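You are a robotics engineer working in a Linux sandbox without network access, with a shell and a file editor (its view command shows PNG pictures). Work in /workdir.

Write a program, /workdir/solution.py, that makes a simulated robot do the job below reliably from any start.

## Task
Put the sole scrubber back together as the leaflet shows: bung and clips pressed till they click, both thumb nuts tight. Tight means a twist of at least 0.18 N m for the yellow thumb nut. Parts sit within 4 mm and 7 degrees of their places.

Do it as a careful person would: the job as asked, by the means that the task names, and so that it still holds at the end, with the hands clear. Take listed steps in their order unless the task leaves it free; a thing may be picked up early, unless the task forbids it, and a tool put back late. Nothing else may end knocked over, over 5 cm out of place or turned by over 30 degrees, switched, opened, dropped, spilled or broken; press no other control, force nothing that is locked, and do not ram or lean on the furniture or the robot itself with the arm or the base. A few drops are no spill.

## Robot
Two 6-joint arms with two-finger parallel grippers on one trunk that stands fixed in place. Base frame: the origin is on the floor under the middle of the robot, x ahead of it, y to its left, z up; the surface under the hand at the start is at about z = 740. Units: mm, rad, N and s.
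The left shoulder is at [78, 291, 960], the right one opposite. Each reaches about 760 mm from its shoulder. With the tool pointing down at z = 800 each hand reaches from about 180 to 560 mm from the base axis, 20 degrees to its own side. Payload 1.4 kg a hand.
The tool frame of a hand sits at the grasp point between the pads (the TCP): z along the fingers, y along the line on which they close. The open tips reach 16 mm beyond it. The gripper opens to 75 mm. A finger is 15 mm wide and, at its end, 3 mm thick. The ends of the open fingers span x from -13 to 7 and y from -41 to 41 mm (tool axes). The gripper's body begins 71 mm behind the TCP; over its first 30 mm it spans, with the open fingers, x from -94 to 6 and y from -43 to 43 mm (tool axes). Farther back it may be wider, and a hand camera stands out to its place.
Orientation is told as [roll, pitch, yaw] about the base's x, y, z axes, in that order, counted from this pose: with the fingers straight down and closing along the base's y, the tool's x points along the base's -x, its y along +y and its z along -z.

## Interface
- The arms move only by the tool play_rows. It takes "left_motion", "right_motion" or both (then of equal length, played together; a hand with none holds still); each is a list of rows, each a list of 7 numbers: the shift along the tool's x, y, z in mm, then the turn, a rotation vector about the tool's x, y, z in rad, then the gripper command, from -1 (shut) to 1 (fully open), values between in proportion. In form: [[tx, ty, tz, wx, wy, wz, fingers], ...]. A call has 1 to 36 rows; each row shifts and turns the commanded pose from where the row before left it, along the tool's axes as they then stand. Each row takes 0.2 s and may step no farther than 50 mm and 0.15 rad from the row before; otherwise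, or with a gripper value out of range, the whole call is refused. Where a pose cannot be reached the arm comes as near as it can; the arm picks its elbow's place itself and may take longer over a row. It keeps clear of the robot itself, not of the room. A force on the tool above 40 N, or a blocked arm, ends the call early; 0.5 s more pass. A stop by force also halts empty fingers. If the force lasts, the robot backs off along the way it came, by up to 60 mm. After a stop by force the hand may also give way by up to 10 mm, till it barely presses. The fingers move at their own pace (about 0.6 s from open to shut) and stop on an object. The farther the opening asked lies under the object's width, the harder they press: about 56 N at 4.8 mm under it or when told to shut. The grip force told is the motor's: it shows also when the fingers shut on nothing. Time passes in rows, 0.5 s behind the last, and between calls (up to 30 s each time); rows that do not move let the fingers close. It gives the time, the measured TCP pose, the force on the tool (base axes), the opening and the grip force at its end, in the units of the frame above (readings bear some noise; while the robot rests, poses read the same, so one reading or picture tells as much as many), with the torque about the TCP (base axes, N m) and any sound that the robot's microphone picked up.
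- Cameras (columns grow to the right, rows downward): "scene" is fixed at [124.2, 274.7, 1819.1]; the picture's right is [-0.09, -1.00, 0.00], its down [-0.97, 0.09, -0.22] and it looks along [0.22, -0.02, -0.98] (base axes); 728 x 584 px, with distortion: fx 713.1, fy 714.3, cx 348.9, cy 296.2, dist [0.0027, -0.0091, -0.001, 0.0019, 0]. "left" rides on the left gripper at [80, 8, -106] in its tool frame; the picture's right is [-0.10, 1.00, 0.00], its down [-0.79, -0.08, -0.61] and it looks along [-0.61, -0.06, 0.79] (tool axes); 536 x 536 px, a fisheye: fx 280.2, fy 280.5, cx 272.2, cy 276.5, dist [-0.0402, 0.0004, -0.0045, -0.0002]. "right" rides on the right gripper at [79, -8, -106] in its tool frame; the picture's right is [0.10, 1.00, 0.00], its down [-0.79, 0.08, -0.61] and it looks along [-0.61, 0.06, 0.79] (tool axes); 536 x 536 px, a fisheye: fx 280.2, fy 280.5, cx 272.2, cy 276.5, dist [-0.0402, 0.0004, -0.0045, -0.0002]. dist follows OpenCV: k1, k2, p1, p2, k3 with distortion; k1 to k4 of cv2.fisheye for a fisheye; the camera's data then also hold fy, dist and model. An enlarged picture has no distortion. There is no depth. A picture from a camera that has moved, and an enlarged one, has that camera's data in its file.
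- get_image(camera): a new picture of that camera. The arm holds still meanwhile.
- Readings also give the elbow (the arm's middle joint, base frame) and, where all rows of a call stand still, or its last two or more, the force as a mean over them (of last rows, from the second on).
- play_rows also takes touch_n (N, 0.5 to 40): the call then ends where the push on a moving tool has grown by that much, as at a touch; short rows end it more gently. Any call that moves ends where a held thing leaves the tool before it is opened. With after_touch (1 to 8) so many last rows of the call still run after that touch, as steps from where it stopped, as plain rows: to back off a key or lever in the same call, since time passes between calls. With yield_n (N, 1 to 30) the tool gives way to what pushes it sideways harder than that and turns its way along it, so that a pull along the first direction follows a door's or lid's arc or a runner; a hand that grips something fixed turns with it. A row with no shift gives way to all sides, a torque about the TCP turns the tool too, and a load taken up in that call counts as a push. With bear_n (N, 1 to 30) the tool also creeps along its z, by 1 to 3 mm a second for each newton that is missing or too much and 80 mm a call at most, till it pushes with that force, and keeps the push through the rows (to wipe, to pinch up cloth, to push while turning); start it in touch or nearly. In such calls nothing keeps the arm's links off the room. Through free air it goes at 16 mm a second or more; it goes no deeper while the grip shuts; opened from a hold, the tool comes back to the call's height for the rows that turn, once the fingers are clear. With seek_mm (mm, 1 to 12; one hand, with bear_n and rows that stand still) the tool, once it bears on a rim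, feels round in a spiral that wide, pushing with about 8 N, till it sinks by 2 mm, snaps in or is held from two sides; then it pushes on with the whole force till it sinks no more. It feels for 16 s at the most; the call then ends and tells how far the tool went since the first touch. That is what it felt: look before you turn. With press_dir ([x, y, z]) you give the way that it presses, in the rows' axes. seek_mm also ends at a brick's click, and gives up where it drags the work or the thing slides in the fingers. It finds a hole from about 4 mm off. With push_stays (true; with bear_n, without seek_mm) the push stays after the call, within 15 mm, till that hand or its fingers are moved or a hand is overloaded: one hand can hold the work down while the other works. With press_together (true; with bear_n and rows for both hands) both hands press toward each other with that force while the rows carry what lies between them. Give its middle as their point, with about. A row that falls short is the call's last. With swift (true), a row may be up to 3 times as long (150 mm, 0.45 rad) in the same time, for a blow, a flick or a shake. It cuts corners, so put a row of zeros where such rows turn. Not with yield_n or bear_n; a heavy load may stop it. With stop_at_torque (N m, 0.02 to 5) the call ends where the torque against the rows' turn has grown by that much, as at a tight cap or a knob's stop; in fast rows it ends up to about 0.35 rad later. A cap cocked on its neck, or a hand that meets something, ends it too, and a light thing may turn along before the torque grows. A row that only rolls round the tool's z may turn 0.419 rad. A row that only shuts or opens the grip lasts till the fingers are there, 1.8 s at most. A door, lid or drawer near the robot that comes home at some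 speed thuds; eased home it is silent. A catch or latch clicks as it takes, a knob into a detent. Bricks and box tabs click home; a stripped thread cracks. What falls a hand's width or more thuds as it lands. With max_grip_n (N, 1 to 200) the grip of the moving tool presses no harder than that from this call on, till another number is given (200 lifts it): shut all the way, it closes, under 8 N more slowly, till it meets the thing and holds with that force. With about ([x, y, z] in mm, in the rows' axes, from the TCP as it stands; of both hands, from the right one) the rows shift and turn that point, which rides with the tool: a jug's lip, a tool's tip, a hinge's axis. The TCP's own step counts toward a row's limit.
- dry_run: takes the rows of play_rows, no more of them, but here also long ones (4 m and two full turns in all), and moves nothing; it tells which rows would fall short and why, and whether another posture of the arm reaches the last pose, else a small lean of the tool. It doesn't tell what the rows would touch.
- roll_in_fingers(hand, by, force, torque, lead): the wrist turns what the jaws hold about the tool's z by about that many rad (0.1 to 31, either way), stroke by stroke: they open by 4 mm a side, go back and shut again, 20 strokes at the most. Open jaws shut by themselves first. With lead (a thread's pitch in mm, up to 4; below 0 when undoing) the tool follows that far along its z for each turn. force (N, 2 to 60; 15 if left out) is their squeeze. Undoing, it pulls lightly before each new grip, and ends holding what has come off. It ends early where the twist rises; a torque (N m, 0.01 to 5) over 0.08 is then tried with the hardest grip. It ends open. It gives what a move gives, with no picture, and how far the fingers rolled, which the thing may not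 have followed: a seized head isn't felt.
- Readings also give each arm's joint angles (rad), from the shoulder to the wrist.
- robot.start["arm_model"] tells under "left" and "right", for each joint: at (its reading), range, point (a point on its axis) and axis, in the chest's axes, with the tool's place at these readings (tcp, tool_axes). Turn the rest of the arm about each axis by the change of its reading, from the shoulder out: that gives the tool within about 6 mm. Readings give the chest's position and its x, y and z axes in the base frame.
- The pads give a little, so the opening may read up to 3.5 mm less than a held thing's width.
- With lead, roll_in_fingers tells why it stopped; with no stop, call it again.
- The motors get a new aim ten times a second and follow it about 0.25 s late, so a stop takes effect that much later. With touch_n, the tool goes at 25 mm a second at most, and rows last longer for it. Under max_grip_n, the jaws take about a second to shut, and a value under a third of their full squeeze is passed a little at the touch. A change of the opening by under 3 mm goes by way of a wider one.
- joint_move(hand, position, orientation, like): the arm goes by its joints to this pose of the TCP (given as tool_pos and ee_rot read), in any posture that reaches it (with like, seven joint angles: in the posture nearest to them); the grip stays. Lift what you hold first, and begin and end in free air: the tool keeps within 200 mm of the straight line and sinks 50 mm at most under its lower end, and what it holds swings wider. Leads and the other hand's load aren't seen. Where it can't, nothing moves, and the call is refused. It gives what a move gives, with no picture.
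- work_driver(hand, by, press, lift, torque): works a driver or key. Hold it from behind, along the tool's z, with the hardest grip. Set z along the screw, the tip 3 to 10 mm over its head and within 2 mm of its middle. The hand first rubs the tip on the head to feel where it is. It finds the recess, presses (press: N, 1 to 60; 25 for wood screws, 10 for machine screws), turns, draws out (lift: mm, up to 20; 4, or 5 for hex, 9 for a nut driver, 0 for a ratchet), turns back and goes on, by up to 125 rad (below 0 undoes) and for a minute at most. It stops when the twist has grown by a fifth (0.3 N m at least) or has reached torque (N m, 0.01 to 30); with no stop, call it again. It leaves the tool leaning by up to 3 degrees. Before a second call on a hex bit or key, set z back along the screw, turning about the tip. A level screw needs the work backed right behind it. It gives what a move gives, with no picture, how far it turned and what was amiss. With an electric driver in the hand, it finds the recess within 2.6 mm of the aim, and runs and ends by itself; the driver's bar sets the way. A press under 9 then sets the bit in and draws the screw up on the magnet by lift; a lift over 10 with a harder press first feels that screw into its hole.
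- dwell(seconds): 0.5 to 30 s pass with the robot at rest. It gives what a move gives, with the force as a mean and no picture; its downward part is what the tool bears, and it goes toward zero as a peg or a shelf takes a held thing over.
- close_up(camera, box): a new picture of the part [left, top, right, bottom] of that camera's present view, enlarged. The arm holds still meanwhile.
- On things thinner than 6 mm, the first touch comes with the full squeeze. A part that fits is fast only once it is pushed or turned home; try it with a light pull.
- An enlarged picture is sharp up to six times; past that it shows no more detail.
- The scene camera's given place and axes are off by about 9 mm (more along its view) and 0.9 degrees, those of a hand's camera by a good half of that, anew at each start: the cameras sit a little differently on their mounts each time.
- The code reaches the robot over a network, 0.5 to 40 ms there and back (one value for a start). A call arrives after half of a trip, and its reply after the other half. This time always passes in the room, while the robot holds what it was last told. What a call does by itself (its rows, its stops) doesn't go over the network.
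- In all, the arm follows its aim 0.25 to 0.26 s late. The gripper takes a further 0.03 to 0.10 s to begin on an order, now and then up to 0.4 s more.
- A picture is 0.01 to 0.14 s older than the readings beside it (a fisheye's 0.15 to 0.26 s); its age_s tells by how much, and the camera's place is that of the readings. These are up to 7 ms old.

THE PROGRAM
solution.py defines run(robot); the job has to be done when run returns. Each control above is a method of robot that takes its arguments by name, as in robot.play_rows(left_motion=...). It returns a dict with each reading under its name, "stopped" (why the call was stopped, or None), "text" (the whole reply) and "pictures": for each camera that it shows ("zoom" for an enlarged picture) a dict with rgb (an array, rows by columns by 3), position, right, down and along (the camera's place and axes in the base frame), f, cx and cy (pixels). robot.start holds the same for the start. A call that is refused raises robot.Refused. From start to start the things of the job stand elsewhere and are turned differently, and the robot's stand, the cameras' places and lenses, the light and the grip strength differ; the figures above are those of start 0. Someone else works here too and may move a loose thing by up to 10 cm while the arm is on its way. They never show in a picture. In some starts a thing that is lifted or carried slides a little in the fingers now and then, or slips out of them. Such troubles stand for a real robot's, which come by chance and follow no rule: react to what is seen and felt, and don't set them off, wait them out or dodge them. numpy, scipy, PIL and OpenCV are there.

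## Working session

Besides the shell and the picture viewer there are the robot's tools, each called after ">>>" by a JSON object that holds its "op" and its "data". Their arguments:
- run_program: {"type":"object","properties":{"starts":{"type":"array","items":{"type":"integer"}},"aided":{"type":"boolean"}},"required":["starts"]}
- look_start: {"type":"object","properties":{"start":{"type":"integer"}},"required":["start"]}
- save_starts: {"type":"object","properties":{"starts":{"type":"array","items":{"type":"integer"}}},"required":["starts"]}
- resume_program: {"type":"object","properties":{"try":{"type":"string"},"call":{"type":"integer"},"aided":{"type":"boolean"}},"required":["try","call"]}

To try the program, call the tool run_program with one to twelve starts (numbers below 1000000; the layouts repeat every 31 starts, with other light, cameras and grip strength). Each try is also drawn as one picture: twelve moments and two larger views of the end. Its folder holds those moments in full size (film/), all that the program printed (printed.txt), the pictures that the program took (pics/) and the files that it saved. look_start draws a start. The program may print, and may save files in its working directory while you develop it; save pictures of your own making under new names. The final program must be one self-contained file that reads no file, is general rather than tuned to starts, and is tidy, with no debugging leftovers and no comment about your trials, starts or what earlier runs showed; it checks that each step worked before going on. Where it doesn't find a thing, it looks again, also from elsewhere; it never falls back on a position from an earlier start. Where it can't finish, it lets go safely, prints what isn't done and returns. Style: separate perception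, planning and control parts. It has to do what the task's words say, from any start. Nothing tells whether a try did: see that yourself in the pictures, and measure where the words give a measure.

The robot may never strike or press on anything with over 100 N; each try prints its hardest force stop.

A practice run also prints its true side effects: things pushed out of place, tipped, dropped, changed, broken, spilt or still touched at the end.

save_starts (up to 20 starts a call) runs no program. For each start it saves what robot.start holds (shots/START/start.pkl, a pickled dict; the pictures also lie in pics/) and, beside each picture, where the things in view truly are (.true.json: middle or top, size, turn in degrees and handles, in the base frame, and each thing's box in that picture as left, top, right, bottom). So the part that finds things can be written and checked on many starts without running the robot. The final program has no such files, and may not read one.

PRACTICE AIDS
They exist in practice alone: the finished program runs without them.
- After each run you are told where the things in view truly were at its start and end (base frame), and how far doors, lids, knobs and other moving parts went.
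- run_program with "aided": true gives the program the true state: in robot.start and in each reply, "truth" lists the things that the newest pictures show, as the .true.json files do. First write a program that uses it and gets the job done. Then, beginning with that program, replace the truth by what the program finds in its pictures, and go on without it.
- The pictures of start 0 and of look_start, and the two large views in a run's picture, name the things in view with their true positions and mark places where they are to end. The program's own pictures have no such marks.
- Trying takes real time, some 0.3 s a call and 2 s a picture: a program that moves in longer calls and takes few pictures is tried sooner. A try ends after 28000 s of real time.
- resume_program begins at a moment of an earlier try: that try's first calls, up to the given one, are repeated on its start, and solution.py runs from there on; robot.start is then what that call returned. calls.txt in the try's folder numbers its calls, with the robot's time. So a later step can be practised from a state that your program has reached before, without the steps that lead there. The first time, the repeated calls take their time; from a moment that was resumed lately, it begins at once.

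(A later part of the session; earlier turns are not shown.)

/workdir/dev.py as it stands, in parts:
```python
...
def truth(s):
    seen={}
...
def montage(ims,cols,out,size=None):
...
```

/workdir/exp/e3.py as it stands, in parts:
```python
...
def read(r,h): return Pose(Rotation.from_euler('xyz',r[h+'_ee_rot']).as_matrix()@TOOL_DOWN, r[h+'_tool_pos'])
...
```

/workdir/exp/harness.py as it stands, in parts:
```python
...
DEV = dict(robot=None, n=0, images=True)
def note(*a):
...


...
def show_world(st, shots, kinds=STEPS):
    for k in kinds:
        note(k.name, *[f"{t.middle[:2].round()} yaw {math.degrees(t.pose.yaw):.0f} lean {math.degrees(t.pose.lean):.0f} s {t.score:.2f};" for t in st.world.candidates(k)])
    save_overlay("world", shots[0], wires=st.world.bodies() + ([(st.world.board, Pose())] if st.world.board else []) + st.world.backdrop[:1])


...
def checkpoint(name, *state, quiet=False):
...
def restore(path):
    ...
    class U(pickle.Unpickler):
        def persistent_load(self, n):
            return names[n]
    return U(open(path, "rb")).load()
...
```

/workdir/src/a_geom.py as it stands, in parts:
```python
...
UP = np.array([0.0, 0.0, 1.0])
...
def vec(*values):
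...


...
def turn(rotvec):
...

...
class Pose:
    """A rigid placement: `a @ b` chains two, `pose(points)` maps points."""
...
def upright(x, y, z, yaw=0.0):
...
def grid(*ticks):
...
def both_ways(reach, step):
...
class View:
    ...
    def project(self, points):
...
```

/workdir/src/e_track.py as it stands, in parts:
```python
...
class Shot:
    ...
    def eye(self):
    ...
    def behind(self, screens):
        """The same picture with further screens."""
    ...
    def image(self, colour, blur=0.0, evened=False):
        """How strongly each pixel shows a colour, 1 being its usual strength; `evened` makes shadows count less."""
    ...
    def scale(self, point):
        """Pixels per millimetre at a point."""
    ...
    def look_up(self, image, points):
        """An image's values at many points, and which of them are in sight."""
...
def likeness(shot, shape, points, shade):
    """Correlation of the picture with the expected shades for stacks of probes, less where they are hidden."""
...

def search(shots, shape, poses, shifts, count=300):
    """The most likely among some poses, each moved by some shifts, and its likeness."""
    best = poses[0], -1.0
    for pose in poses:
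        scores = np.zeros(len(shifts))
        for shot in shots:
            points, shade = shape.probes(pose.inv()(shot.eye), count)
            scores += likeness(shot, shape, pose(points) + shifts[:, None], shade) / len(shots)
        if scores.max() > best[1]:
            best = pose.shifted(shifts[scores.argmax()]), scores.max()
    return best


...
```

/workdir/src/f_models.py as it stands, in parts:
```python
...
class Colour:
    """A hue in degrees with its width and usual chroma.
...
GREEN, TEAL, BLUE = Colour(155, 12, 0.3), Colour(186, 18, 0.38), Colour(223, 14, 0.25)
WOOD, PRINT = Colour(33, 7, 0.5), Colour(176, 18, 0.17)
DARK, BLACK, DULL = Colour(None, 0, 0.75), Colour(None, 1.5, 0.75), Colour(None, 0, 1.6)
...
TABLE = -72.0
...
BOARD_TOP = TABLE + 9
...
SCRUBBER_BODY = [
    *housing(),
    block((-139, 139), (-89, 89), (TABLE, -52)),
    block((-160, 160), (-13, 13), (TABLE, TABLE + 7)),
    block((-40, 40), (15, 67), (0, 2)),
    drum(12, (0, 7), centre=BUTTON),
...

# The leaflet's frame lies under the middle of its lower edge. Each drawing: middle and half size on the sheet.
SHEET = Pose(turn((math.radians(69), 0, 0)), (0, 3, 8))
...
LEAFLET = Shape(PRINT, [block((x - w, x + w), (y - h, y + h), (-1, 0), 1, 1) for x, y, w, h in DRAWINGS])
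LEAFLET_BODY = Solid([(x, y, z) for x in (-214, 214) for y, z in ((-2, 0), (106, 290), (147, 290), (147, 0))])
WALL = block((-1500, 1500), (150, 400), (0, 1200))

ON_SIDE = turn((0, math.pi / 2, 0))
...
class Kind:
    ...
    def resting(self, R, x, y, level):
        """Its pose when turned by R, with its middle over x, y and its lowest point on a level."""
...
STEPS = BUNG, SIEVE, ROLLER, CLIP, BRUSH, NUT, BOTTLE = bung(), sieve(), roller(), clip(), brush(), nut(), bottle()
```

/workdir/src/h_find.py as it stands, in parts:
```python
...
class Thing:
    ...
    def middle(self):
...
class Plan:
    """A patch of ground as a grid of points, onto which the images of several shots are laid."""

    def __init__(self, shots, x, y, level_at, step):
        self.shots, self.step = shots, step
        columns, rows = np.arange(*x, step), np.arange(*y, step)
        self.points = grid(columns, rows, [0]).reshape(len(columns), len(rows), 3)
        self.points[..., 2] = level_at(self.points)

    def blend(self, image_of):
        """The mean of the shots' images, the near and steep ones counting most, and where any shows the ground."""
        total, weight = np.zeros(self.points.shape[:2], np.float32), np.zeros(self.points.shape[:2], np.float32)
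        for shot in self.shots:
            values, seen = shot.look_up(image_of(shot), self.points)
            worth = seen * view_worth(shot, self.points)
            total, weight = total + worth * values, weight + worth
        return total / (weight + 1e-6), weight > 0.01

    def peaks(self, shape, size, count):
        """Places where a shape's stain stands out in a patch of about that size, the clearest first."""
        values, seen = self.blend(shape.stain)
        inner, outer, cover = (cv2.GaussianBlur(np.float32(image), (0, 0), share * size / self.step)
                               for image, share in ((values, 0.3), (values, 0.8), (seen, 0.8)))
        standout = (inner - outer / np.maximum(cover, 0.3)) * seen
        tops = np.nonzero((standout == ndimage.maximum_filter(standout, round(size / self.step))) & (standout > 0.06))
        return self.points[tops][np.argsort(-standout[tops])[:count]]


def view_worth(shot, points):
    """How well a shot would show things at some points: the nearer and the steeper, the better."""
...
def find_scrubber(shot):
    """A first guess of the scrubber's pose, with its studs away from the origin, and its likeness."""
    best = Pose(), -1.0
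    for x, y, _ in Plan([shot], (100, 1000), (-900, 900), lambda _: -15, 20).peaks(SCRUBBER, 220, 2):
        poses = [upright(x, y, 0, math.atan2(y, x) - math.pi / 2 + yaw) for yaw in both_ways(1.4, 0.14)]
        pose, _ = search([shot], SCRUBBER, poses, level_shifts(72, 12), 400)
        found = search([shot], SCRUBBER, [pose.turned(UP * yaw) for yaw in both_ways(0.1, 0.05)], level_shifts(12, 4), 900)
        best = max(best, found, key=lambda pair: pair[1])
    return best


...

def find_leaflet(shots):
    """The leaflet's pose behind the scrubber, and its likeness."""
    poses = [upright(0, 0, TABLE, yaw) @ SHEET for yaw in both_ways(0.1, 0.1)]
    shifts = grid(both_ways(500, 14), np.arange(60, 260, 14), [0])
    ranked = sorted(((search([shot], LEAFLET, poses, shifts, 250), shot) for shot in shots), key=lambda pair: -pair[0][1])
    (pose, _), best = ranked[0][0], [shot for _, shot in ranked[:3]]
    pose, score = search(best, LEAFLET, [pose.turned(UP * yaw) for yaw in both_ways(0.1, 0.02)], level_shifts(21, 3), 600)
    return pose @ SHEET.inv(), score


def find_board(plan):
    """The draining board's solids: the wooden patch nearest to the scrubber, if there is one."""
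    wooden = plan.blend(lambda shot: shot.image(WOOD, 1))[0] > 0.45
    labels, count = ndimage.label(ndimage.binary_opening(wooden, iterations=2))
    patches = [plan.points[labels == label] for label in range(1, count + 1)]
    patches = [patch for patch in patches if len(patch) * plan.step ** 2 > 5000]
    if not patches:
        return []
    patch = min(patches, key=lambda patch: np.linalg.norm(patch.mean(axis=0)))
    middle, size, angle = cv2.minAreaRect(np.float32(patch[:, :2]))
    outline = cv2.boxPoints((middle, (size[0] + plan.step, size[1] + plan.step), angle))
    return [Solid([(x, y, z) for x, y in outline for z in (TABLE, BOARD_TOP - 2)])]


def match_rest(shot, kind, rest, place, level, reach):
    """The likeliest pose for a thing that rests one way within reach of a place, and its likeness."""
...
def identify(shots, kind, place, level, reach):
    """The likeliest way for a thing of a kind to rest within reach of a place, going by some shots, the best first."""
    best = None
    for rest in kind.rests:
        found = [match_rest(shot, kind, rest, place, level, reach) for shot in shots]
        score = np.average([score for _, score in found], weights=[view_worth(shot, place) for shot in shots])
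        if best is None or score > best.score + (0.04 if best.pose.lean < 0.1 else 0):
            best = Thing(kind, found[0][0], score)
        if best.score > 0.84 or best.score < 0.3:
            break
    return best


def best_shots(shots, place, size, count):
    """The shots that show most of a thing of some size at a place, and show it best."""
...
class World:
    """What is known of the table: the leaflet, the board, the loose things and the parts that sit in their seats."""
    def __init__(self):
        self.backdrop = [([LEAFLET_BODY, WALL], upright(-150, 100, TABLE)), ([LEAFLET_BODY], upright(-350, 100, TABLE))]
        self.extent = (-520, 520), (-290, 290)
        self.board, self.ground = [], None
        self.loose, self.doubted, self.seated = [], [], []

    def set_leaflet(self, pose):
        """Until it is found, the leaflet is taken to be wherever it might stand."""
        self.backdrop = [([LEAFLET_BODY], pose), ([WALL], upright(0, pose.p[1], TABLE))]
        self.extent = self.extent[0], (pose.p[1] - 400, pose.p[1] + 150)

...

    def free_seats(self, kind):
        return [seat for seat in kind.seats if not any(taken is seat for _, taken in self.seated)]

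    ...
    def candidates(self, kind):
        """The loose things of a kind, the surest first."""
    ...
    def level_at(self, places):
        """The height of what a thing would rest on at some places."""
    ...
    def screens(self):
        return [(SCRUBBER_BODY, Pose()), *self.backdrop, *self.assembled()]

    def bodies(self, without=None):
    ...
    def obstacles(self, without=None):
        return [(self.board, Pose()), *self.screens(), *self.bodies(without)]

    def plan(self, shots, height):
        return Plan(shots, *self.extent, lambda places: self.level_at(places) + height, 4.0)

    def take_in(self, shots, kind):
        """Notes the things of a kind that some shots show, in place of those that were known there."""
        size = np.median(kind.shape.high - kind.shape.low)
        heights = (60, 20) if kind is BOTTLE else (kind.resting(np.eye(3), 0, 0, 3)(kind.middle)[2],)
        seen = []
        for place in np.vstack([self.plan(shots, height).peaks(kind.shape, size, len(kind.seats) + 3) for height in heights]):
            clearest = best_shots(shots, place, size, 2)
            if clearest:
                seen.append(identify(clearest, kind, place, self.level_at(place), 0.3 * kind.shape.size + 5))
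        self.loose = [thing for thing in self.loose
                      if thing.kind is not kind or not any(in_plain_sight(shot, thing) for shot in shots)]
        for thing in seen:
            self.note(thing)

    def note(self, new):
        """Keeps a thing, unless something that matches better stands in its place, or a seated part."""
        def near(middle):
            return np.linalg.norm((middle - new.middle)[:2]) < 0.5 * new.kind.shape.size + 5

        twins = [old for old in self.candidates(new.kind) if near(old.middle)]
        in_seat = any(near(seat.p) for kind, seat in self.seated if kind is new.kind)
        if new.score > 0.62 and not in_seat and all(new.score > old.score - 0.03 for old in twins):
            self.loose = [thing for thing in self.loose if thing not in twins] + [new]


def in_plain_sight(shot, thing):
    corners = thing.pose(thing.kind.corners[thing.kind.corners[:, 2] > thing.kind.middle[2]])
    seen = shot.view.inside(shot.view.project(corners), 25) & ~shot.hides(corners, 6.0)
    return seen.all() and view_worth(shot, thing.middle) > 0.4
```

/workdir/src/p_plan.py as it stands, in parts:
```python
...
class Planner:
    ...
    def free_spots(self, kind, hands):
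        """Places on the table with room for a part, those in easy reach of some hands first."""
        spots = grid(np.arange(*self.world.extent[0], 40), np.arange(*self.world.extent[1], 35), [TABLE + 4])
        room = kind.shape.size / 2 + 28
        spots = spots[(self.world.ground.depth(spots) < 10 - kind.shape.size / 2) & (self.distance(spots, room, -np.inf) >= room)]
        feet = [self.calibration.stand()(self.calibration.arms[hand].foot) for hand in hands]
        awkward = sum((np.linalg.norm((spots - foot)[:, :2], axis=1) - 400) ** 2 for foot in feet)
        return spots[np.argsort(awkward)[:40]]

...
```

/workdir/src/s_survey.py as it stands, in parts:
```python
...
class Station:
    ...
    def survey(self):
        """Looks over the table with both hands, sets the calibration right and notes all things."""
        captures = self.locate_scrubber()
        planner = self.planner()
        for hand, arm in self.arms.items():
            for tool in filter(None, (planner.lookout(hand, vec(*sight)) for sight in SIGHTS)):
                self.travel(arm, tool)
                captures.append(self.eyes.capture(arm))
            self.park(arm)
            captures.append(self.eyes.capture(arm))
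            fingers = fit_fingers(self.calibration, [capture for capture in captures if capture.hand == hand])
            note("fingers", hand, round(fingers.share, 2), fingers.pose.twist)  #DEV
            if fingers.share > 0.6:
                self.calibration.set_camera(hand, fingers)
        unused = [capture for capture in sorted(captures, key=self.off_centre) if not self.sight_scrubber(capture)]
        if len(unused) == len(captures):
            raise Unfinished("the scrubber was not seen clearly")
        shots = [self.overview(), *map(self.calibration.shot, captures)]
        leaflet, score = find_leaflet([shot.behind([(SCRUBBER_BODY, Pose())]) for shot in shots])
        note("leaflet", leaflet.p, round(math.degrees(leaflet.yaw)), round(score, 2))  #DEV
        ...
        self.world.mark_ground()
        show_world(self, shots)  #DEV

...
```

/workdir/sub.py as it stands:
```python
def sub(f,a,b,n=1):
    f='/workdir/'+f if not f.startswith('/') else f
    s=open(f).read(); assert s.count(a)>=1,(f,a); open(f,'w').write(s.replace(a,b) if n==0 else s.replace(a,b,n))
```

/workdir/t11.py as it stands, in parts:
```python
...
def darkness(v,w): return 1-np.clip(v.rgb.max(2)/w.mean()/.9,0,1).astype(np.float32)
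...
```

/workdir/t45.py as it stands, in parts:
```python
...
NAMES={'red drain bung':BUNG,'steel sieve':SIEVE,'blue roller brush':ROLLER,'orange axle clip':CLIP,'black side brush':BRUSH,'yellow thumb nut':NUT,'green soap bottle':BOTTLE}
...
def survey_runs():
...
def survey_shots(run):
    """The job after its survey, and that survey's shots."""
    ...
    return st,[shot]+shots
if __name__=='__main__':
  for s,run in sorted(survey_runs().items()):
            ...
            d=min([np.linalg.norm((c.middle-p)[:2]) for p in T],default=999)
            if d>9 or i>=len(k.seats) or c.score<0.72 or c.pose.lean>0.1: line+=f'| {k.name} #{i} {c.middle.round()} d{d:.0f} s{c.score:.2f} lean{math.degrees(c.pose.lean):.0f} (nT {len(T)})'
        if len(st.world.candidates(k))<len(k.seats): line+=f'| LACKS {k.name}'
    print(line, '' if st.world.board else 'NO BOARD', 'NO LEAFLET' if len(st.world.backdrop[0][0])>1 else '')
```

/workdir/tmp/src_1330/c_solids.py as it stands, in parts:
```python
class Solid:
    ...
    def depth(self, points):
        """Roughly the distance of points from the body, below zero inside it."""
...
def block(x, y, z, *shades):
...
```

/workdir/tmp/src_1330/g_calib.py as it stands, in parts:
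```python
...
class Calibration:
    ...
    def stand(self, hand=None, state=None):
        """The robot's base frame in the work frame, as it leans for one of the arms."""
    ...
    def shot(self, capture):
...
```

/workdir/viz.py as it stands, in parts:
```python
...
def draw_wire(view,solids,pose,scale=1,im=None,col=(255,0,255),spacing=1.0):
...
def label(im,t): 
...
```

View /workdir/tmp/m.png

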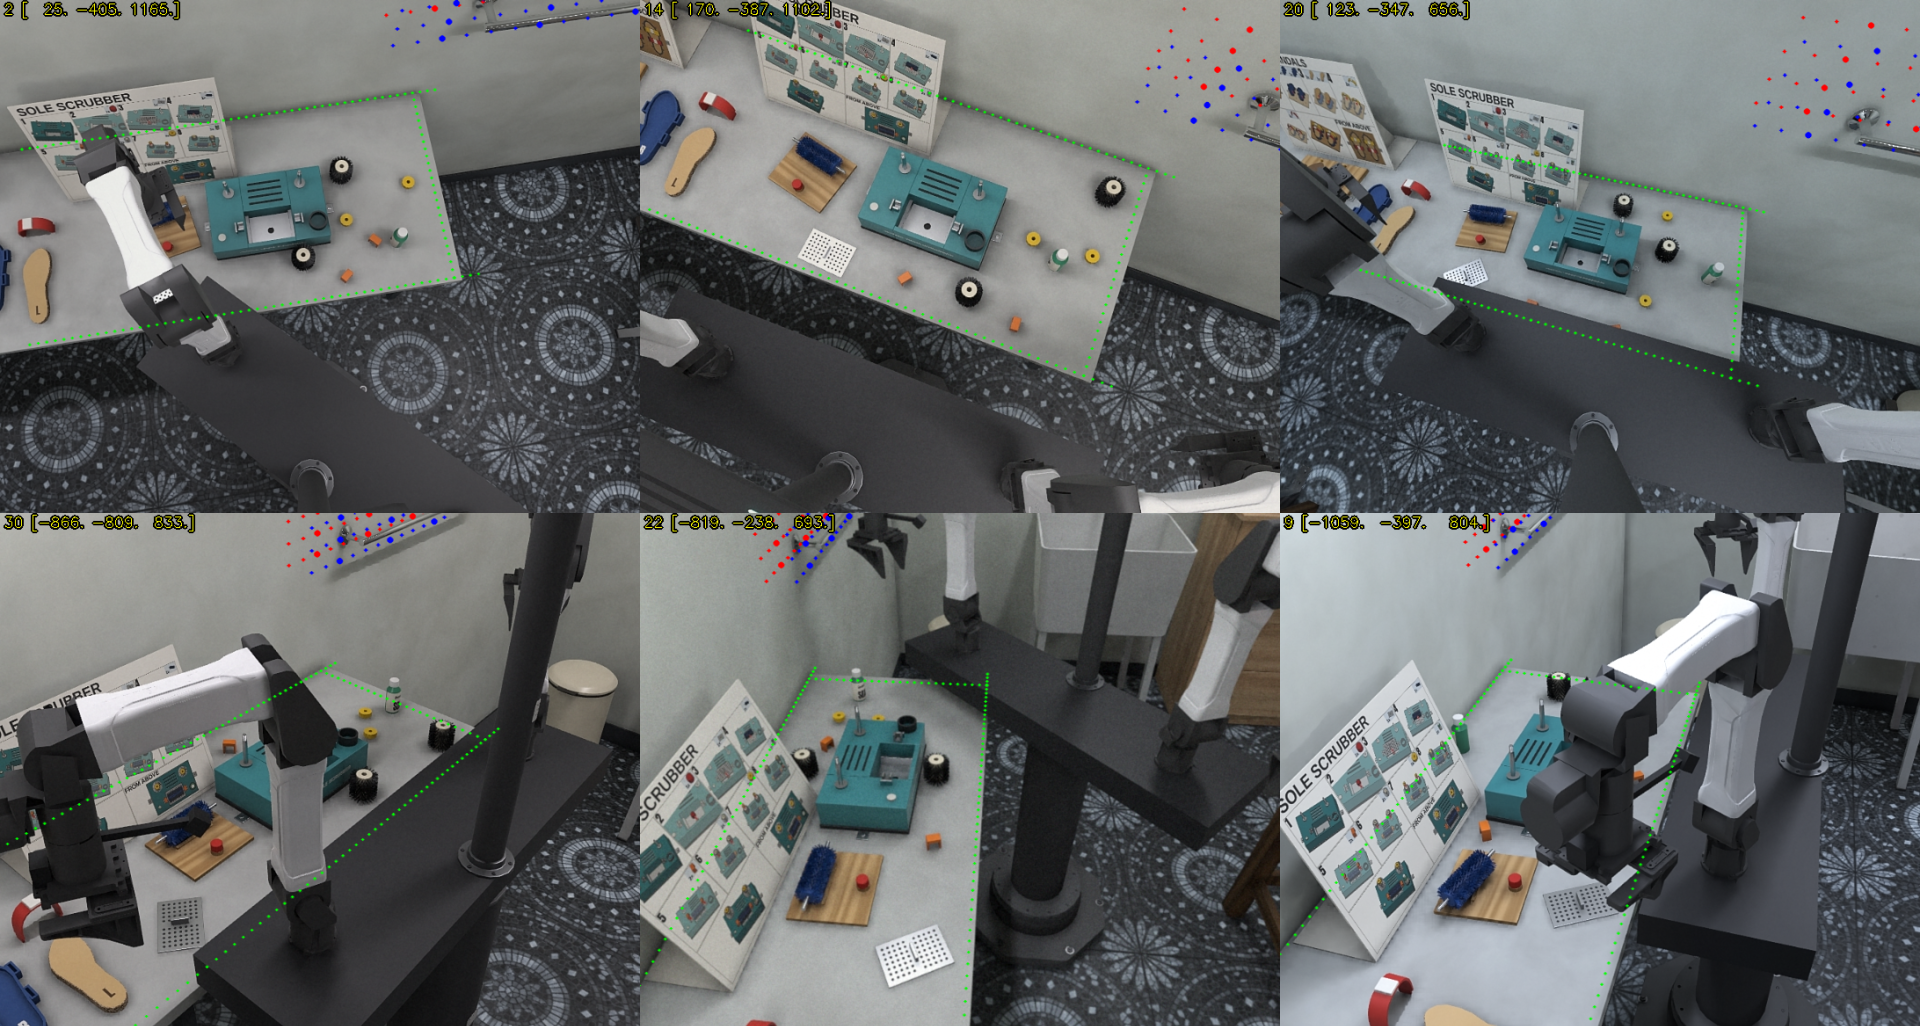

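```bash
cd /workdir && cat > t49.py <<'EOF'
from t45 import *
import dev,time
R=survey_runs()
part=int(sys.argv[1])
for s in sorted(R)[part::2]:
    st,shots=survey_shots(R[s]); line=f'{s:2d}'
    shots=[shot.behind([(SCRUBBER_BODY, Pose())]) for shot in shots]
    T=[t for t in truth(s) if t['name']=='leaflet']; S=st.calibration.stand()
    for col in (PRINT,Colour(None,-0.0,1.3)):
        dev.LEAFLET.colour=col; t0=time.time()
        p,sc=find_leaflet(shots); line+=f'  {p.p[:2].round()} {math.degrees(p.yaw):.0f} s{sc:.2f}'
    print(line,[S(vec(*t['centre']))[:2].round()-(0,72) for t in T],round(time.time()-t0),flush=True)
EOF
(python3 t49.py 0 > tmp/a.txt & python3 t49.py 1 > tmp/b.txt; wait); sort -n tmp/a.txt tmp/b.txt
```

```text
 0  [-274.  127.] -1 s0.66  [-274.  122.] -0 s0.48 [] 5
 1  [-247.  111.] 1 s0.55  [-241.  117.] 2 s0.39 [array([-231.,  130.])] 4
 2  [-272.  111.] 3 s0.47  [-148.  193.] -1 s0.11 [array([-272.,  118.])] 3
 3  [-303.  106.] 0 s0.64  [-305.  116.] 0 s0.46 [] 4
 4  [-335.  132.] 0 s0.64  [-326.  122.] -3 s0.51 [array([-316.,  121.])] 4
 5  [-327.  125.] 0 s0.59  [-322.  123.] -0 s0.51 [] 4
 6  [-329.  128.] -1 s0.62  [-316.  120.] 1 s0.45 [] 4
 7  [-315.  122.] -8 s0.50  [-285.  128.] -1 s0.51 [] 4
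 8  [-281.  116.] -5 s0.70  [-282.  118.] -5 s0.37 [] 3
 9  [-294.  127.] 1 s0.60  [-286.  119.] -1 s0.48 [array([-289.,  124.])] 3
10  [-264.  116.] 1 s0.57  [-263.  111.] -0 s0.43 [] 4
11  [-322.  118.] 1 s0.69  [-322.  118.] -2 s0.49 [] 4
12  [-371.  122.] -8 s0.53  [-277.  110.] -3 s0.56 [array([-257.,  134.])] 4
13  [-327.  108.] 0 s0.64  [-315.  103.] -1 s0.56 [] 4
14  [-315.  159.] -1 s0.42  [-279.  127.] -1 s0.47 [] 5
15  [-249.  123.] -0 s0.65  [-251.  108.] -1 s0.46 [] 4
16  [-266.  117.] 0 s0.69  [-255.  119.] -0 s0.51 [] 4
18  [-330.  123.] 1 s0.60  [-325.  113.] -2 s0.46 [] 4
19  [-287.  122.] 2 s0.63  [-266.  111.] 2 s0.52 [array([-248.,  120.])] 4
20  [-315.  131.] -6 s0.44  [-269.  110.] -3 s0.47 [array([-275.,  118.])] 4
21  [-370.  116.] 1 s0.41  [ 26. 107.] -5 s0.23 [array([-166.,  129.])] 4
22  [-329.  151.] -7 s0.41  [-282.  126.] -5 s0.30 [] 5
23  [-245.   95.] 5 s0.56  [-266.  113.] 1 s0.42 [array([-275.,  115.])] 4
24  [-291.  124.] 2 s0.74  [-294.  117.] 0 s0.47 [] 4
25  [-294.  114.] 0 s0.59  [-297.  114.] -2 s0.43 [] 3
26  [-456.  127.] -1 s0.62  [-56. 127.] -1 s0.22 [] 3
27  [-266.  128.] -1 s0.45  [-254.  119.] -2 s0.44 [array([-261.,  124.])] 3
28  [-259.  119.] 0 s0.60  [-427.  117.] -0 s0.23 [] 4
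29  [-275.  125.] 0 s0.73  [-35. 203.] -2 s0.03 [] 3
30  [-343.  111.] -1 s0.41  [-319.  108.] -2 s0.51 [array([-317.,  108.])] 4
```

```bash
cd /workdir && cat > t50.py <<'EOF'
from t45 import *
from viz import *
R=survey_runs(); ims=[]
for s in map(int,sys.argv[1:]):
    st,shots=survey_shots(R[s]); shots=[shot.behind([(SCRUBBER_BODY, Pose())]) for shot in shots]
    P=upright(-270,120,TABLE)@SHEET
    xs,ys=np.arange(-400,400,2.),np.arange(330,-30,-2.)
    pts=P(grid(ys,xs,[0])[:,[1,0,2]]).reshape(len(ys),len(xs),3)
    got=[]
    for sh in shots:
        v,seen=sh.look_up(sh.view.rgb,pts); got.append((seen[:,80:320].mean()*sh.scale(P(vec(0,150,0)))**.5,v*seen[...,None]))
    order=[0]+sorted(range(1,len(got)),key=lambda i:-got[i][0])[:3]
    ims+=[label(got[i][1].astype(np.uint8),f'{s}:{i}') for i in order]
montage(ims,4,'tmp/m.png')
EOF
python3 t50.py 2 12 21 26 28 29
```

```text
(no output)
```

View /workdir/tmp/m.png

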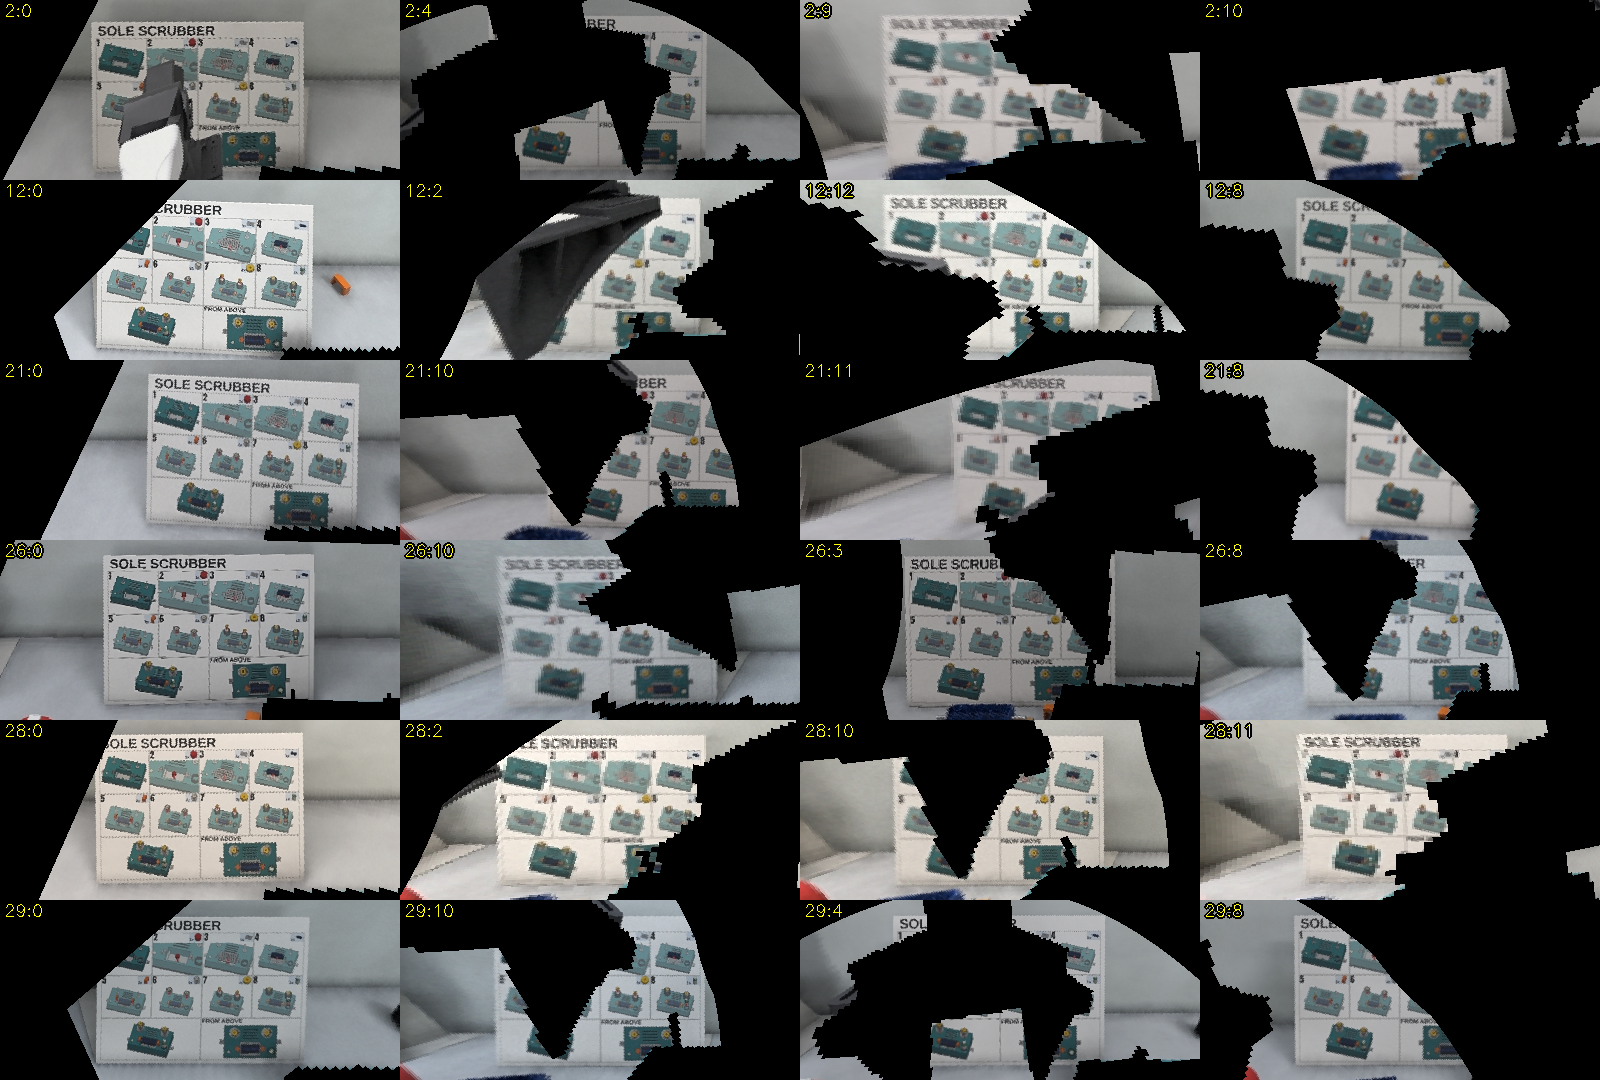

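```bash
cd /workdir && python3 - <<'EOF'
from sub import sub
sub('src/h_find.py','''    """A patch of ground as a grid of points, onto which the images of several shots are laid."""

    def __init__(self, shots, x, y, level_at, step):
        self.shots, self.step = shots, step
        columns, rows = np.arange(*x, step), np.arange(*y, step)
        self.points = grid(columns, rows, [0]).reshape(len(columns), len(rows), 3)
        self.points[..., 2] = level_at(self.points)
''','''    """A patch of a surface as a grid of points, onto which the images of several shots are laid."""

    def __init__(self, shots, x, y, step, lay):
        self.shots, self.step = shots, step
        columns, rows = np.arange(*x, step), np.arange(*y, step)
        self.points = lay(grid(columns, rows, [0]).reshape(len(columns), len(rows), 3))
''')
sub('src/h_find.py','Plan([shot], (100, 1000), (-900, 900), lambda _: -15, 20)','Plan([shot], (100, 1000), (-900, 900), 20, upright(0, 0, -15))')
sub('src/h_find.py','Plan(shots, *self.extent, lambda places: self.level_at(places) + height, 4.0)','Plan(shots, *self.extent, 4.0, lambda places: places + UP * (self.level_at(places)[..., None] + height))')
s=open('src/h_find.py').read()
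i=s.index('def find_leaflet'); j=s.index('def find_board')
s=s[:i]+'''def find_leaflet(shots):
    """The leaflet's pose behind the scrubber, and its likeness."""
    step, half = 5, 600
    sheet = Plan([], (-210, 211), (0, 298), step, Pose()).points
    stamp = np.float32(sum(ink * np.all(np.abs(sheet[..., :2] - (x, y)) < (w, h), axis=-1) for x, y, w, h, ink in DRAWINGS))

    def match(plane):
        dark, seen = Plan(shots, (-half, half), (0, 298), step, plane @ SHEET).blend(lambda shot: shot.image(DULL))
        ink = cv2.morphologyEx(np.float32(np.where(seen, dark, 1)), cv2.MORPH_TOPHAT, np.ones((15, 15), np.uint8)) * seen
        scores = cv2.matchTemplate(np.minimum(ink, 0.3), stamp, cv2.TM_CCOEFF_NORMED)[:, 0]
        return plane @ upright(scores.argmax() * step - half + 210, 0, 0), scores.max()

    pose, _ = max((match(upright(-150, y, TABLE)) for y in range(60, 220, 10)), key=lambda found: found[1])
    planes = [pose @ upright(0, y, 0, yaw) for y, yaw in grid(both_ways(8, 4), both_ways(0.09, 0.03))]
    return max(map(match, planes), key=lambda found: found[1])


'''+s[j:]
open('src/h_find.py','w').write(s)
s=open('src/f_models.py').read()
i=s.index("# The leaflet's frame"); j=s.index('LEAFLET_BODY')
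s=s[:i]+'''# The leaflet's frame lies under the middle of its lower edge. Each drawing: middle, half size and darkness.
SHEET = Pose(turn((math.radians(69), 0, 0)), (0, 3, 8))
DRAWINGS = ((-152, 221, 40, 26, 1), (-51, 216, 49, 27, 0.6), (50, 216, 46, 27, 0.6), (151, 214, 36, 24, 0.7),
            (-151, 127, 36, 24, 0.6), (-50, 124, 32, 21, 0.6), (50, 124, 32, 21, 0.6), (151, 126, 36, 23, 0.6),
            (-100, 47, 43, 28, 1), (102, 45, 53, 33, 1), (-80, 278, 118, 9, 0.6))
'''+s[j:]
s=s.replace('WOOD, PRINT = Colour(33, 7, 0.5), Colour(176, 18, 0.17)','WOOD = Colour(33, 7, 0.5)')
s=s.replace('WALL = block((-1500, 1500), (150, 400), (0, 1200))','WALL = block((-1500, 1500), (150, 400), (0, 1200))\nWALL_RAIL = block((-1500, 1500), (65, 150), (335, 410))')
open('src/f_models.py','w').write(s)
sub('src/h_find.py','self.backdrop = [([LEAFLET_BODY, WALL], upright(-150, 100, TABLE)), ([LEAFLET_BODY], upright(-350, 100, TABLE))]',
'self.backdrop = [([LEAFLET_BODY], upright(x, 100, TABLE)) for x in (-150, -350)]\n        self.wall = [WALL, WALL_RAIL], upright(0, 100, TABLE)')
sub('src/h_find.py','self.backdrop = [([LEAFLET_BODY], pose), ([WALL], upright(0, pose.p[1], TABLE))]','self.backdrop, self.wall = [([LEAFLET_BODY], pose)], ([WALL, WALL_RAIL], upright(0, pose.p[1], TABLE))')
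sub('src/h_find.py','return [(self.board, Pose()), *self.screens(), *self.bodies(without)]','return [(self.board, Pose()), self.wall, *self.screens(), *self.bodies(without)]')
EOF
cat > t49.py <<'EOF'
from t45 import *
import dev,time
R=survey_runs()
part=int(sys.argv[1])
for s in sorted(R)[part::2]:
    st,shots=survey_shots(R[s]); line=f'{s:2d}'
    shots=[shot.behind([(SCRUBBER_BODY, Pose())]) for shot in shots]
    T=[t for t in truth(s) if t['name']=='leaflet']; S=st.calibration.stand()
    t0=time.time()
    p,sc=find_leaflet(shots); line+=f'  {p.p[:2].round()} {math.degrees(p.yaw):.0f} s{sc:.2f}'
    p,sc=find_leaflet(shots[1:]); line+=f'  hands only {p.p[:2].round()} {math.degrees(p.yaw):.0f} s{sc:.2f}'
    print(line,[(S(vec(*t['centre']))[:2].round()-(0,72),round(t['yaw']+math.degrees(S.yaw))) for t in T],round(time.time()-t0),flush=True)
EOF
sed -i 's/return names\[n\]/return names.get(n)/' exp/harness.py
(python3 t49.py 0 > tmp/a.txt & python3 t49.py 1 > tmp/b.txt; wait); sort -n tmp/a.txt tmp/b.txt
```

```text
 0  [-275.  126.] -2 s0.74  hands only [-275.  128.] -2 s0.75 [] 5
 1  [-235.  110.] 2 s0.74  hands only [-240.  110.] 2 s0.70 [(array([-231.,  130.]), 1)] 5
 2  [-270.  110.] 0 s0.67  hands only [-275.  110.] -2 s0.49 [(array([-272.,  118.]), 0)] 4
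 3  [-300.  110.] 0 s0.74  hands only [-300.  110.] 0 s0.73 [] 5
 4  [-320.  120.] -2 s0.73  hands only [-325.  120.] -2 s0.70 [(array([-316.,  121.]), 0)] 5
 5  [-315.  124.] 2 s0.73  hands only [-320.  124.] 0 s0.74 [] 5
 6  [-315.  124.] 2 s0.73  hands only [-315.  124.] 2 s0.70 [] 5
 7  [-285.  130.] 0 s0.74  hands only [-285.  130.] -2 s0.67 [] 5
 8  [-280.  114.] -3 s0.70  hands only [-275.  114.] -3 s0.64 [] 5
 9  [-285.  120.] 0 s0.73  hands only [-285.  116.] 0 s0.73 [(array([-289.,  124.]), 1)] 5
10  [-265.  110.] 0 s0.72  hands only [-260.  110.] 0 s0.61 [] 5
11  [-315.  114.] 0 s0.75  hands only [-315.  114.] 0 s0.62 [] 5
12  [-270.  106.] -2 s0.74  hands only [-270.  106.] -2 s0.73 [(array([-257.,  134.]), -3)] 4
13  [-315.  106.] 0 s0.74  hands only [-315.  104.] 0 s0.72 [] 5
14  [-270.  120.] 0 s0.71  hands only [-270.  120.] 0 s0.62 [] 4
15  [-245.  110.] 0 s0.73  hands only [-245.  110.] 0 s0.71 [] 4
16  [-250.  118.] 2 s0.73  hands only [-250.  112.] 2 s0.72 [] 4
18  [-320.  106.] -2 s0.70  hands only [-320.  104.] 0 s0.58 [] 5
19  [-265.  114.] 3 s0.74  hands only [-265.  114.] 2 s0.70 [(array([-248.,  120.]), 0)] 5
20  [-275.  114.] -3 s0.73  hands only [-270.  110.] -2 s0.71 [(array([-275.,  118.]), -1)] 5
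21  [-170.  116.] -3 s0.70  hands only [-170.  116.] -3 s0.63 [(array([-166.,  129.]), -2)] 5
22  [-270.  114.] -3 s0.69  hands only [-270.  114.] -3 s0.58 [] 4
23  [-260.  106.] 2 s0.62  hands only [-260.  106.] 2 s0.64 [(array([-275.,  115.]), 3)] 5
24  [-290.  120.] 2 s0.73  hands only [-290.  120.] 2 s0.72 [] 5
25  [-290.  118.] -2 s0.73  hands only [-290.  110.] 0 s0.64 [] 5
26  [-250.  124.] 0 s0.70  hands only [-250.  120.] 0 s0.61 [] 4
27  [-255.  124.] 0 s0.73  hands only [-255.  124.] 0 s0.73 [(array([-261.,  124.]), 1)] 4
28  [-270.  124.] 0 s0.74  hands only [-275.  130.] 0 s0.70 [] 4
29  [-270.  120.] -2 s0.72  hands only [-270.  120.] 0 s0.68 [] 4
30  [-315.  106.] 0 s0.58  hands only [-310.  104.] 0 s0.73 [(array([-317.,  108.]), 2)] 5
```

```bash
cd /workdir && python3 - <<'EOF'
from sub import sub
sub('src/f_models.py','''WALL = block((-1500, 1500), (150, 400), (0, 1200))
WALL_RAIL = block((-1500, 1500), (65, 150), (335, 410))
''','''
# The scrubber is screwed to its table, which stands against a wall with a rail.
TABLE_TOP = (-520, 432), (-222, 280)
WALL = [block((-1500, 1500), (280, 500), (TABLE, 1200)), block((-1500, 1500), (195, 280), (260, 340))]
''')
s=open('src/h_find.py').read()
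i=s.index('        self.backdrop = [([LEAFLET_BODY], upright(x'); j=s.index('    def free_seats')
s=s[:i]+'''        self.leaflet = [([LEAFLET_BODY], upright(x, 100, TABLE)) for x in (-150, -350)]
        self.board, self.loose, self.doubted, self.seated = [], [], [], []

    def take_stock(self, shots):
        """Notes all that some shots show. Unless it is found, the leaflet is taken to be wherever it might stand."""
        leaflet, score = find_leaflet([shot.behind([(SCRUBBER_BODY, Pose())]) for shot in shots])
        note("leaflet", leaflet.p, round(math.degrees(leaflet.yaw)), round(score, 2))  #DEV
        if score > 0.45:
            self.leaflet = [([LEAFLET_BODY], leaflet)]
        shots = [shot.behind(self.screens()) for shot in shots]
        self.board = find_board(self.plan(shots, BOARD_TOP - TABLE))
        for kind in STEPS:
            self.take_in(shots, kind)

'''+s[j:]
s=s.replace('*self.backdrop','*self.leaflet').replace('[(self.board, Pose()), self.wall, ','[(self.board + WALL, Pose()), ').replace('*self.extent','*TABLE_TOP')
s=s.replace('''        if new.score > 0.62 and not in_seat and all(''','''        if new.score > 0.62 and on_table(new.middle) and not in_seat and all(''')
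s=s.replace('''def in_plain_sight''','''def on_table(places, margin=0.0):
    low, high = np.transpose(TABLE_TOP)
    return np.all((places[..., :2] > low + margin) & (places[..., :2] < high - margin), axis=-1)


def in_plain_sight''')
open('src/h_find.py','w').write(s)
s=open('src/s_survey.py').read()
i=s.index('        leaflet, score = find_leaflet'); j=s.index('        show_world(self, shots)')
s=s[:i]+'        self.world.take_stock(shots)\n'+s[j:]
open('src/s_survey.py','w').write(s)
sub('src/p_plan.py','grid(np.arange(*self.world.extent[0], 40), np.arange(*self.world.extent[1], 35), [TABLE + 4])','grid(*(np.arange(*span, 35) for span in TABLE_TOP), [TABLE + 4])')
sub('src/p_plan.py','(self.world.ground.depth(spots) < 10 - kind.shape.size / 2)','on_table(spots, kind.shape.size / 2 + 15)')
sub('exp/harness.py','st.world.backdrop[:1]','st.world.leaflet[:1]')
EOF
cat > t51.py <<'EOF'
# rebuild worlds from the survey shots with the present code; cache them
from t45 import *
import time
def rebuild(s):
    st,shots=survey_shots(survey_runs()[s]); st.world=World(); st.world.take_stock(shots); return st,shots
def report(s,st):
    S=st.calibration.stand(); line=f'{s:2d} '
    for k in STEPS:
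        T=[S(vec(*t['centre'])) for t in truth(s) if NAMES.get(t['name']) is k]; C=st.world.candidates(k)
        for i,c in enumerate(C):
            d=min([np.linalg.norm((c.middle-p)[:2]) for p in T],default=999)
            if d>25 or i>=len(k.seats) or c.score<0.74 or c.pose.lean>0.1: line+=f'| {k.name} #{i} {c.middle.round()} d{d:.0f} s{c.score:.2f} lean{math.degrees(c.pose.lean):.0f}'
        for p in T:
            if all(np.linalg.norm((c.middle-p)[:2])>25 for c in C): line+=f'| MISSED {k.name} {p.round()}'
    print(line, '' if st.world.board else 'NO BOARD',flush=True)
if __name__=='__main__':
    os.makedirs('tmp/w',exist_ok=True)
    for s in map(int,sys.argv[1:]):
        if s not in survey_runs(): continue
        st,shots=rebuild(s); report(s,st)
        os.chdir('tmp/w'); DEV['robot'].calls=s; checkpoint('world',st.calibration,st.world,quiet=True); os.chdir('/workdir')
EOF
(python3 t51.py $(seq 0 2 30) > tmp/a.txt 2>&1 & python3 t51.py $(seq 1 2 30) > tmp/b.txt 2>&1; wait); sort -n tmp/a.txt tmp/b.txt
```

```text
 0  
 1  
 2 | side brush #1 [  67. -121.  -44.] d4 s0.71 lean0 
 3  
 4 | MISSED side brush [178.   5. -43.] 
 5  
 6  
 7  
 8 | soap bottle #1 [68. 82. 17.] d49 s0.64 lean90 
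 9 | soap bottle #0 [ 58. 228. -30.] d3 s0.71 lean0 
10  
11 | MISSED axle clip [-20. 120. -64.]| side brush #1 [123. 118. -44.] d22 s0.69 lean0 
12 | MISSED drain bung [-277.  -30.  -55.]| roller brush #0 [-324.   17.  -40.] d25 s0.90 lean0| MISSED roller brush [-316.   41.  -43.] 
13 | axle clip #1 [ 79. 130. -58.] d11 s0.67 lean0| side brush #1 [ 165. -104.  -44.] d6 s0.74 lean0 
14  
15 | side brush #2 [-144.   26.  -44.] d222 s0.64 lean90| side brush #3 [ 258. -176.  -44.] d230 s0.63 lean90| side brush #4 [ 208. -215.  -44.] d284 s0.63 lean90 
16 | soap bottle #1 [102. 118. -55.] d85 s0.66 lean90 
18 | side brush #1 [425. -97. -44.] d4 s0.71 lean0 
19 | axle clip #1 [ 44. 147. -63.] d41 s0.62 lean90| MISSED axle clip [ 67. 113. -62.] 
20  
21  
22 | side brush #1 [  32. -126.  -44.] d4 s0.74 lean0 
23 | side brush #1 [179. -25. -44.] d13 s0.69 lean0 
24 | side brush #1 [ 63. 125. -44.] d3 s0.71 lean0 
25 | thumb nut #1 [  1. 175. -64.] d12 s0.78 lean180 
26  
27  
28  
29  
30  
```

```bash
cd /workdir && cat > t52.py <<'EOF'
from t45 import *
from viz import *
ims=[]
for s,k,p in ((4,BRUSH,(178,5)),(11,CLIP,(-38,124)),(12,BUNG,(-285,-55)),(19,CLIP,(50,120)),(23,BRUSH,(179,-25)),(25,NUT,(1,175))):
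    st,shots=survey_shots(survey_runs()[s]); cal,w=restore(f'tmp/w/ck/{s:03d}_world.pkl')
    shots=[sh.behind(w.screens()) for sh in shots]
    size=np.median(k.shape.high-k.shape.low); h=k.resting(np.eye(3),0,0,3)(k.middle)[2]
    peaks=w.plan(shots,h).peaks(k.shape,size,len(k.seats)+3); place=min(peaks,key=lambda q:np.linalg.norm(q[:2]-p))
    print(s,k.name,place,w.level_at(place),len(peaks))
    for sh in (best_shots(shots,place,size,3)+[None]*3)[:3]:
        if sh is None: ims.append(np.zeros((200,200,3),np.uint8)); continue
        t=identify([sh],k,place,w.level_at(place),0.3*k.shape.size+5)
        c=sh.view.project(place).astype(int); r=int(60*sh.scale(place))
        im=draw_wire(sh.view,k.body,t.pose,3,spacing=3); im=cv2.copyMakeBorder(im,300,300,300,300,0)
        ims.append(label(cv2.resize(im[300+3*(c[1]-r):300+3*(c[1]+r),300+3*(c[0]-r):300+3*(c[0]+r)],(260,260)),f'{s} {shots.index(sh)} {t.score:.2f} w{view_worth(sh,place):.2f}'))
montage(ims,6,'tmp/m.png')
EOF
python3 t52.py
```

```text
4 side brush [164.    2.  -41.5] -72.0 5
11 axle clip [-40.   130.   -55.45] -72.0 4
12 drain bung [-288.  -50.  -49.] -63.0 2
19 axle clip [ 44.   134.   -55.45] -72.0 4
23 side brush [164.  -38.  -41.5] -72.0 5
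25 thumb nut [  0.   166.   -60.98] -72.0 3
```

View /workdir/tmp/m.png

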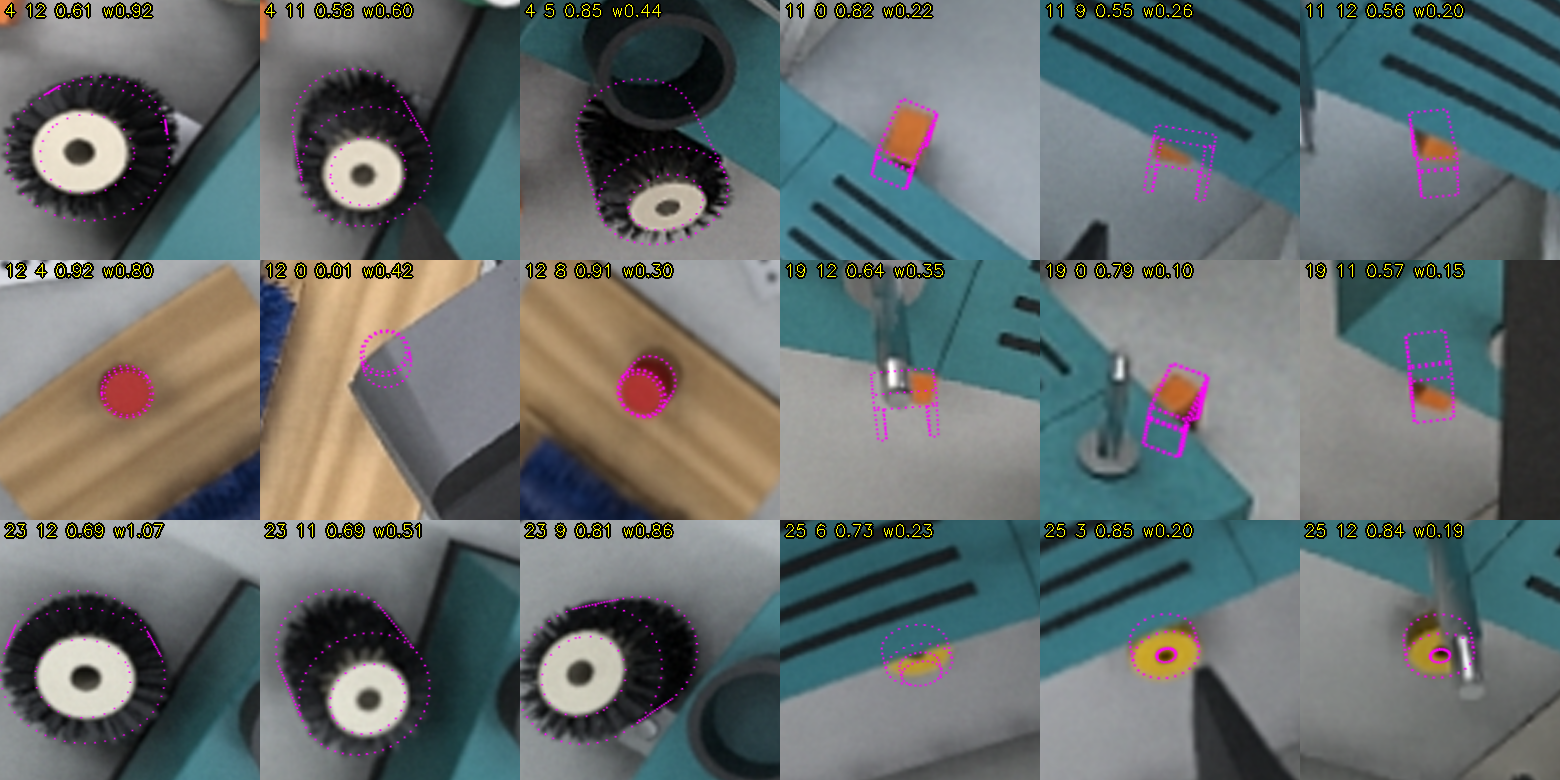

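```bash
cd /workdir && python3 - <<'EOF'
from sub import sub
sub('src/h_find.py','''going by some shots, the best first."""''','''going by the best two of some shots."""''')
sub('src/h_find.py','''        found = [match_rest(shot, kind, rest, place, level, reach) for shot in shots]
        score = np.average([score for _, score in found], weights=[view_worth(shot, place) for shot in shots])
''','''        found = sorted((match_rest(shot, kind, rest, place, level, reach) for shot in shots), key=score_of, reverse=True)
        score = np.mean([score for _, score in found[:2]])
''')
sub('src/h_find.py','clearest = best_shots(shots, place, size, 2)','clearest = best_shots(shots, place, size, 3)')
sub('src/e_track.py','''def search(shots,''','''def score_of(found):
    return found[1]


def search(shots,''')
import re,glob
for f in glob.glob('src/*.py'):
    s=open(f).read(); t=s.replace('key=lambda found: found[1]','key=score_of').replace('key=lambda pair: pair[1]','key=score_of')
    if t!=s: open(f,'w').write(t)
EOF
(python3 t51.py $(seq 0 2 30) > tmp/a.txt 2>&1 & python3 t51.py $(seq 1 2 30) > tmp/b.txt 2>&1; wait); sort -n tmp/a.txt tmp/b.txt | grep '|'
```

```text
 2 | side brush #1 [  67. -121.  -44.] d4 s0.72 lean0 
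 4 | side brush #1 [179.  14. -44.] d8 s0.73 lean0 
 5 | soap bottle #1 [134. 218. -55.] d58 s0.66 lean90| soap bottle #2 [66. 96. 42.] d81 s0.65 lean0 
 7 | soap bottle #1 [376.   8. -55.] d62 s0.64 lean90 
 8 | soap bottle #1 [108.  44.  42.] d79 s0.68 lean0 
 9 | roller brush #1 [ 23. -37. -29.] d358 s0.66 lean0| soap bottle #0 [ 60. 224. -30.] d7 s0.73 lean0 
11 | axle clip #1 [-41. 126. -58.] d22 s0.66 lean0 
13 | axle clip #1 [ 79. 130. -58.] d11 s0.72 lean0| side brush #2 [-51. -23. -24.] d236 s0.63 lean90 
15 | side brush #2 [-170.   19.  -44.] d249 s0.68 lean90| side brush #3 [ 208. -215.  -44.] d284 s0.63 lean90 
16 | side brush #2 [159.  51. -44.] d121 s0.64 lean90| soap bottle #1 [102. 118. -55.] d85 s0.66 lean90 
19 | axle clip #1 [ 48. 130. -58.] d25 s0.68 lean0| MISSED axle clip [ 67. 113. -62.] 
21 | side brush #2 [-39. -38. -24.] d292 s0.69 lean90 
24 | side brush #1 [ 63. 125. -44.] d3 s0.71 lean0 
26 | side brush #2 [-28. -44. -24.] d249 s0.70 lean90 
29 | roller brush #1 [ 31. -33. -29.] d375 s0.68 lean0 
```

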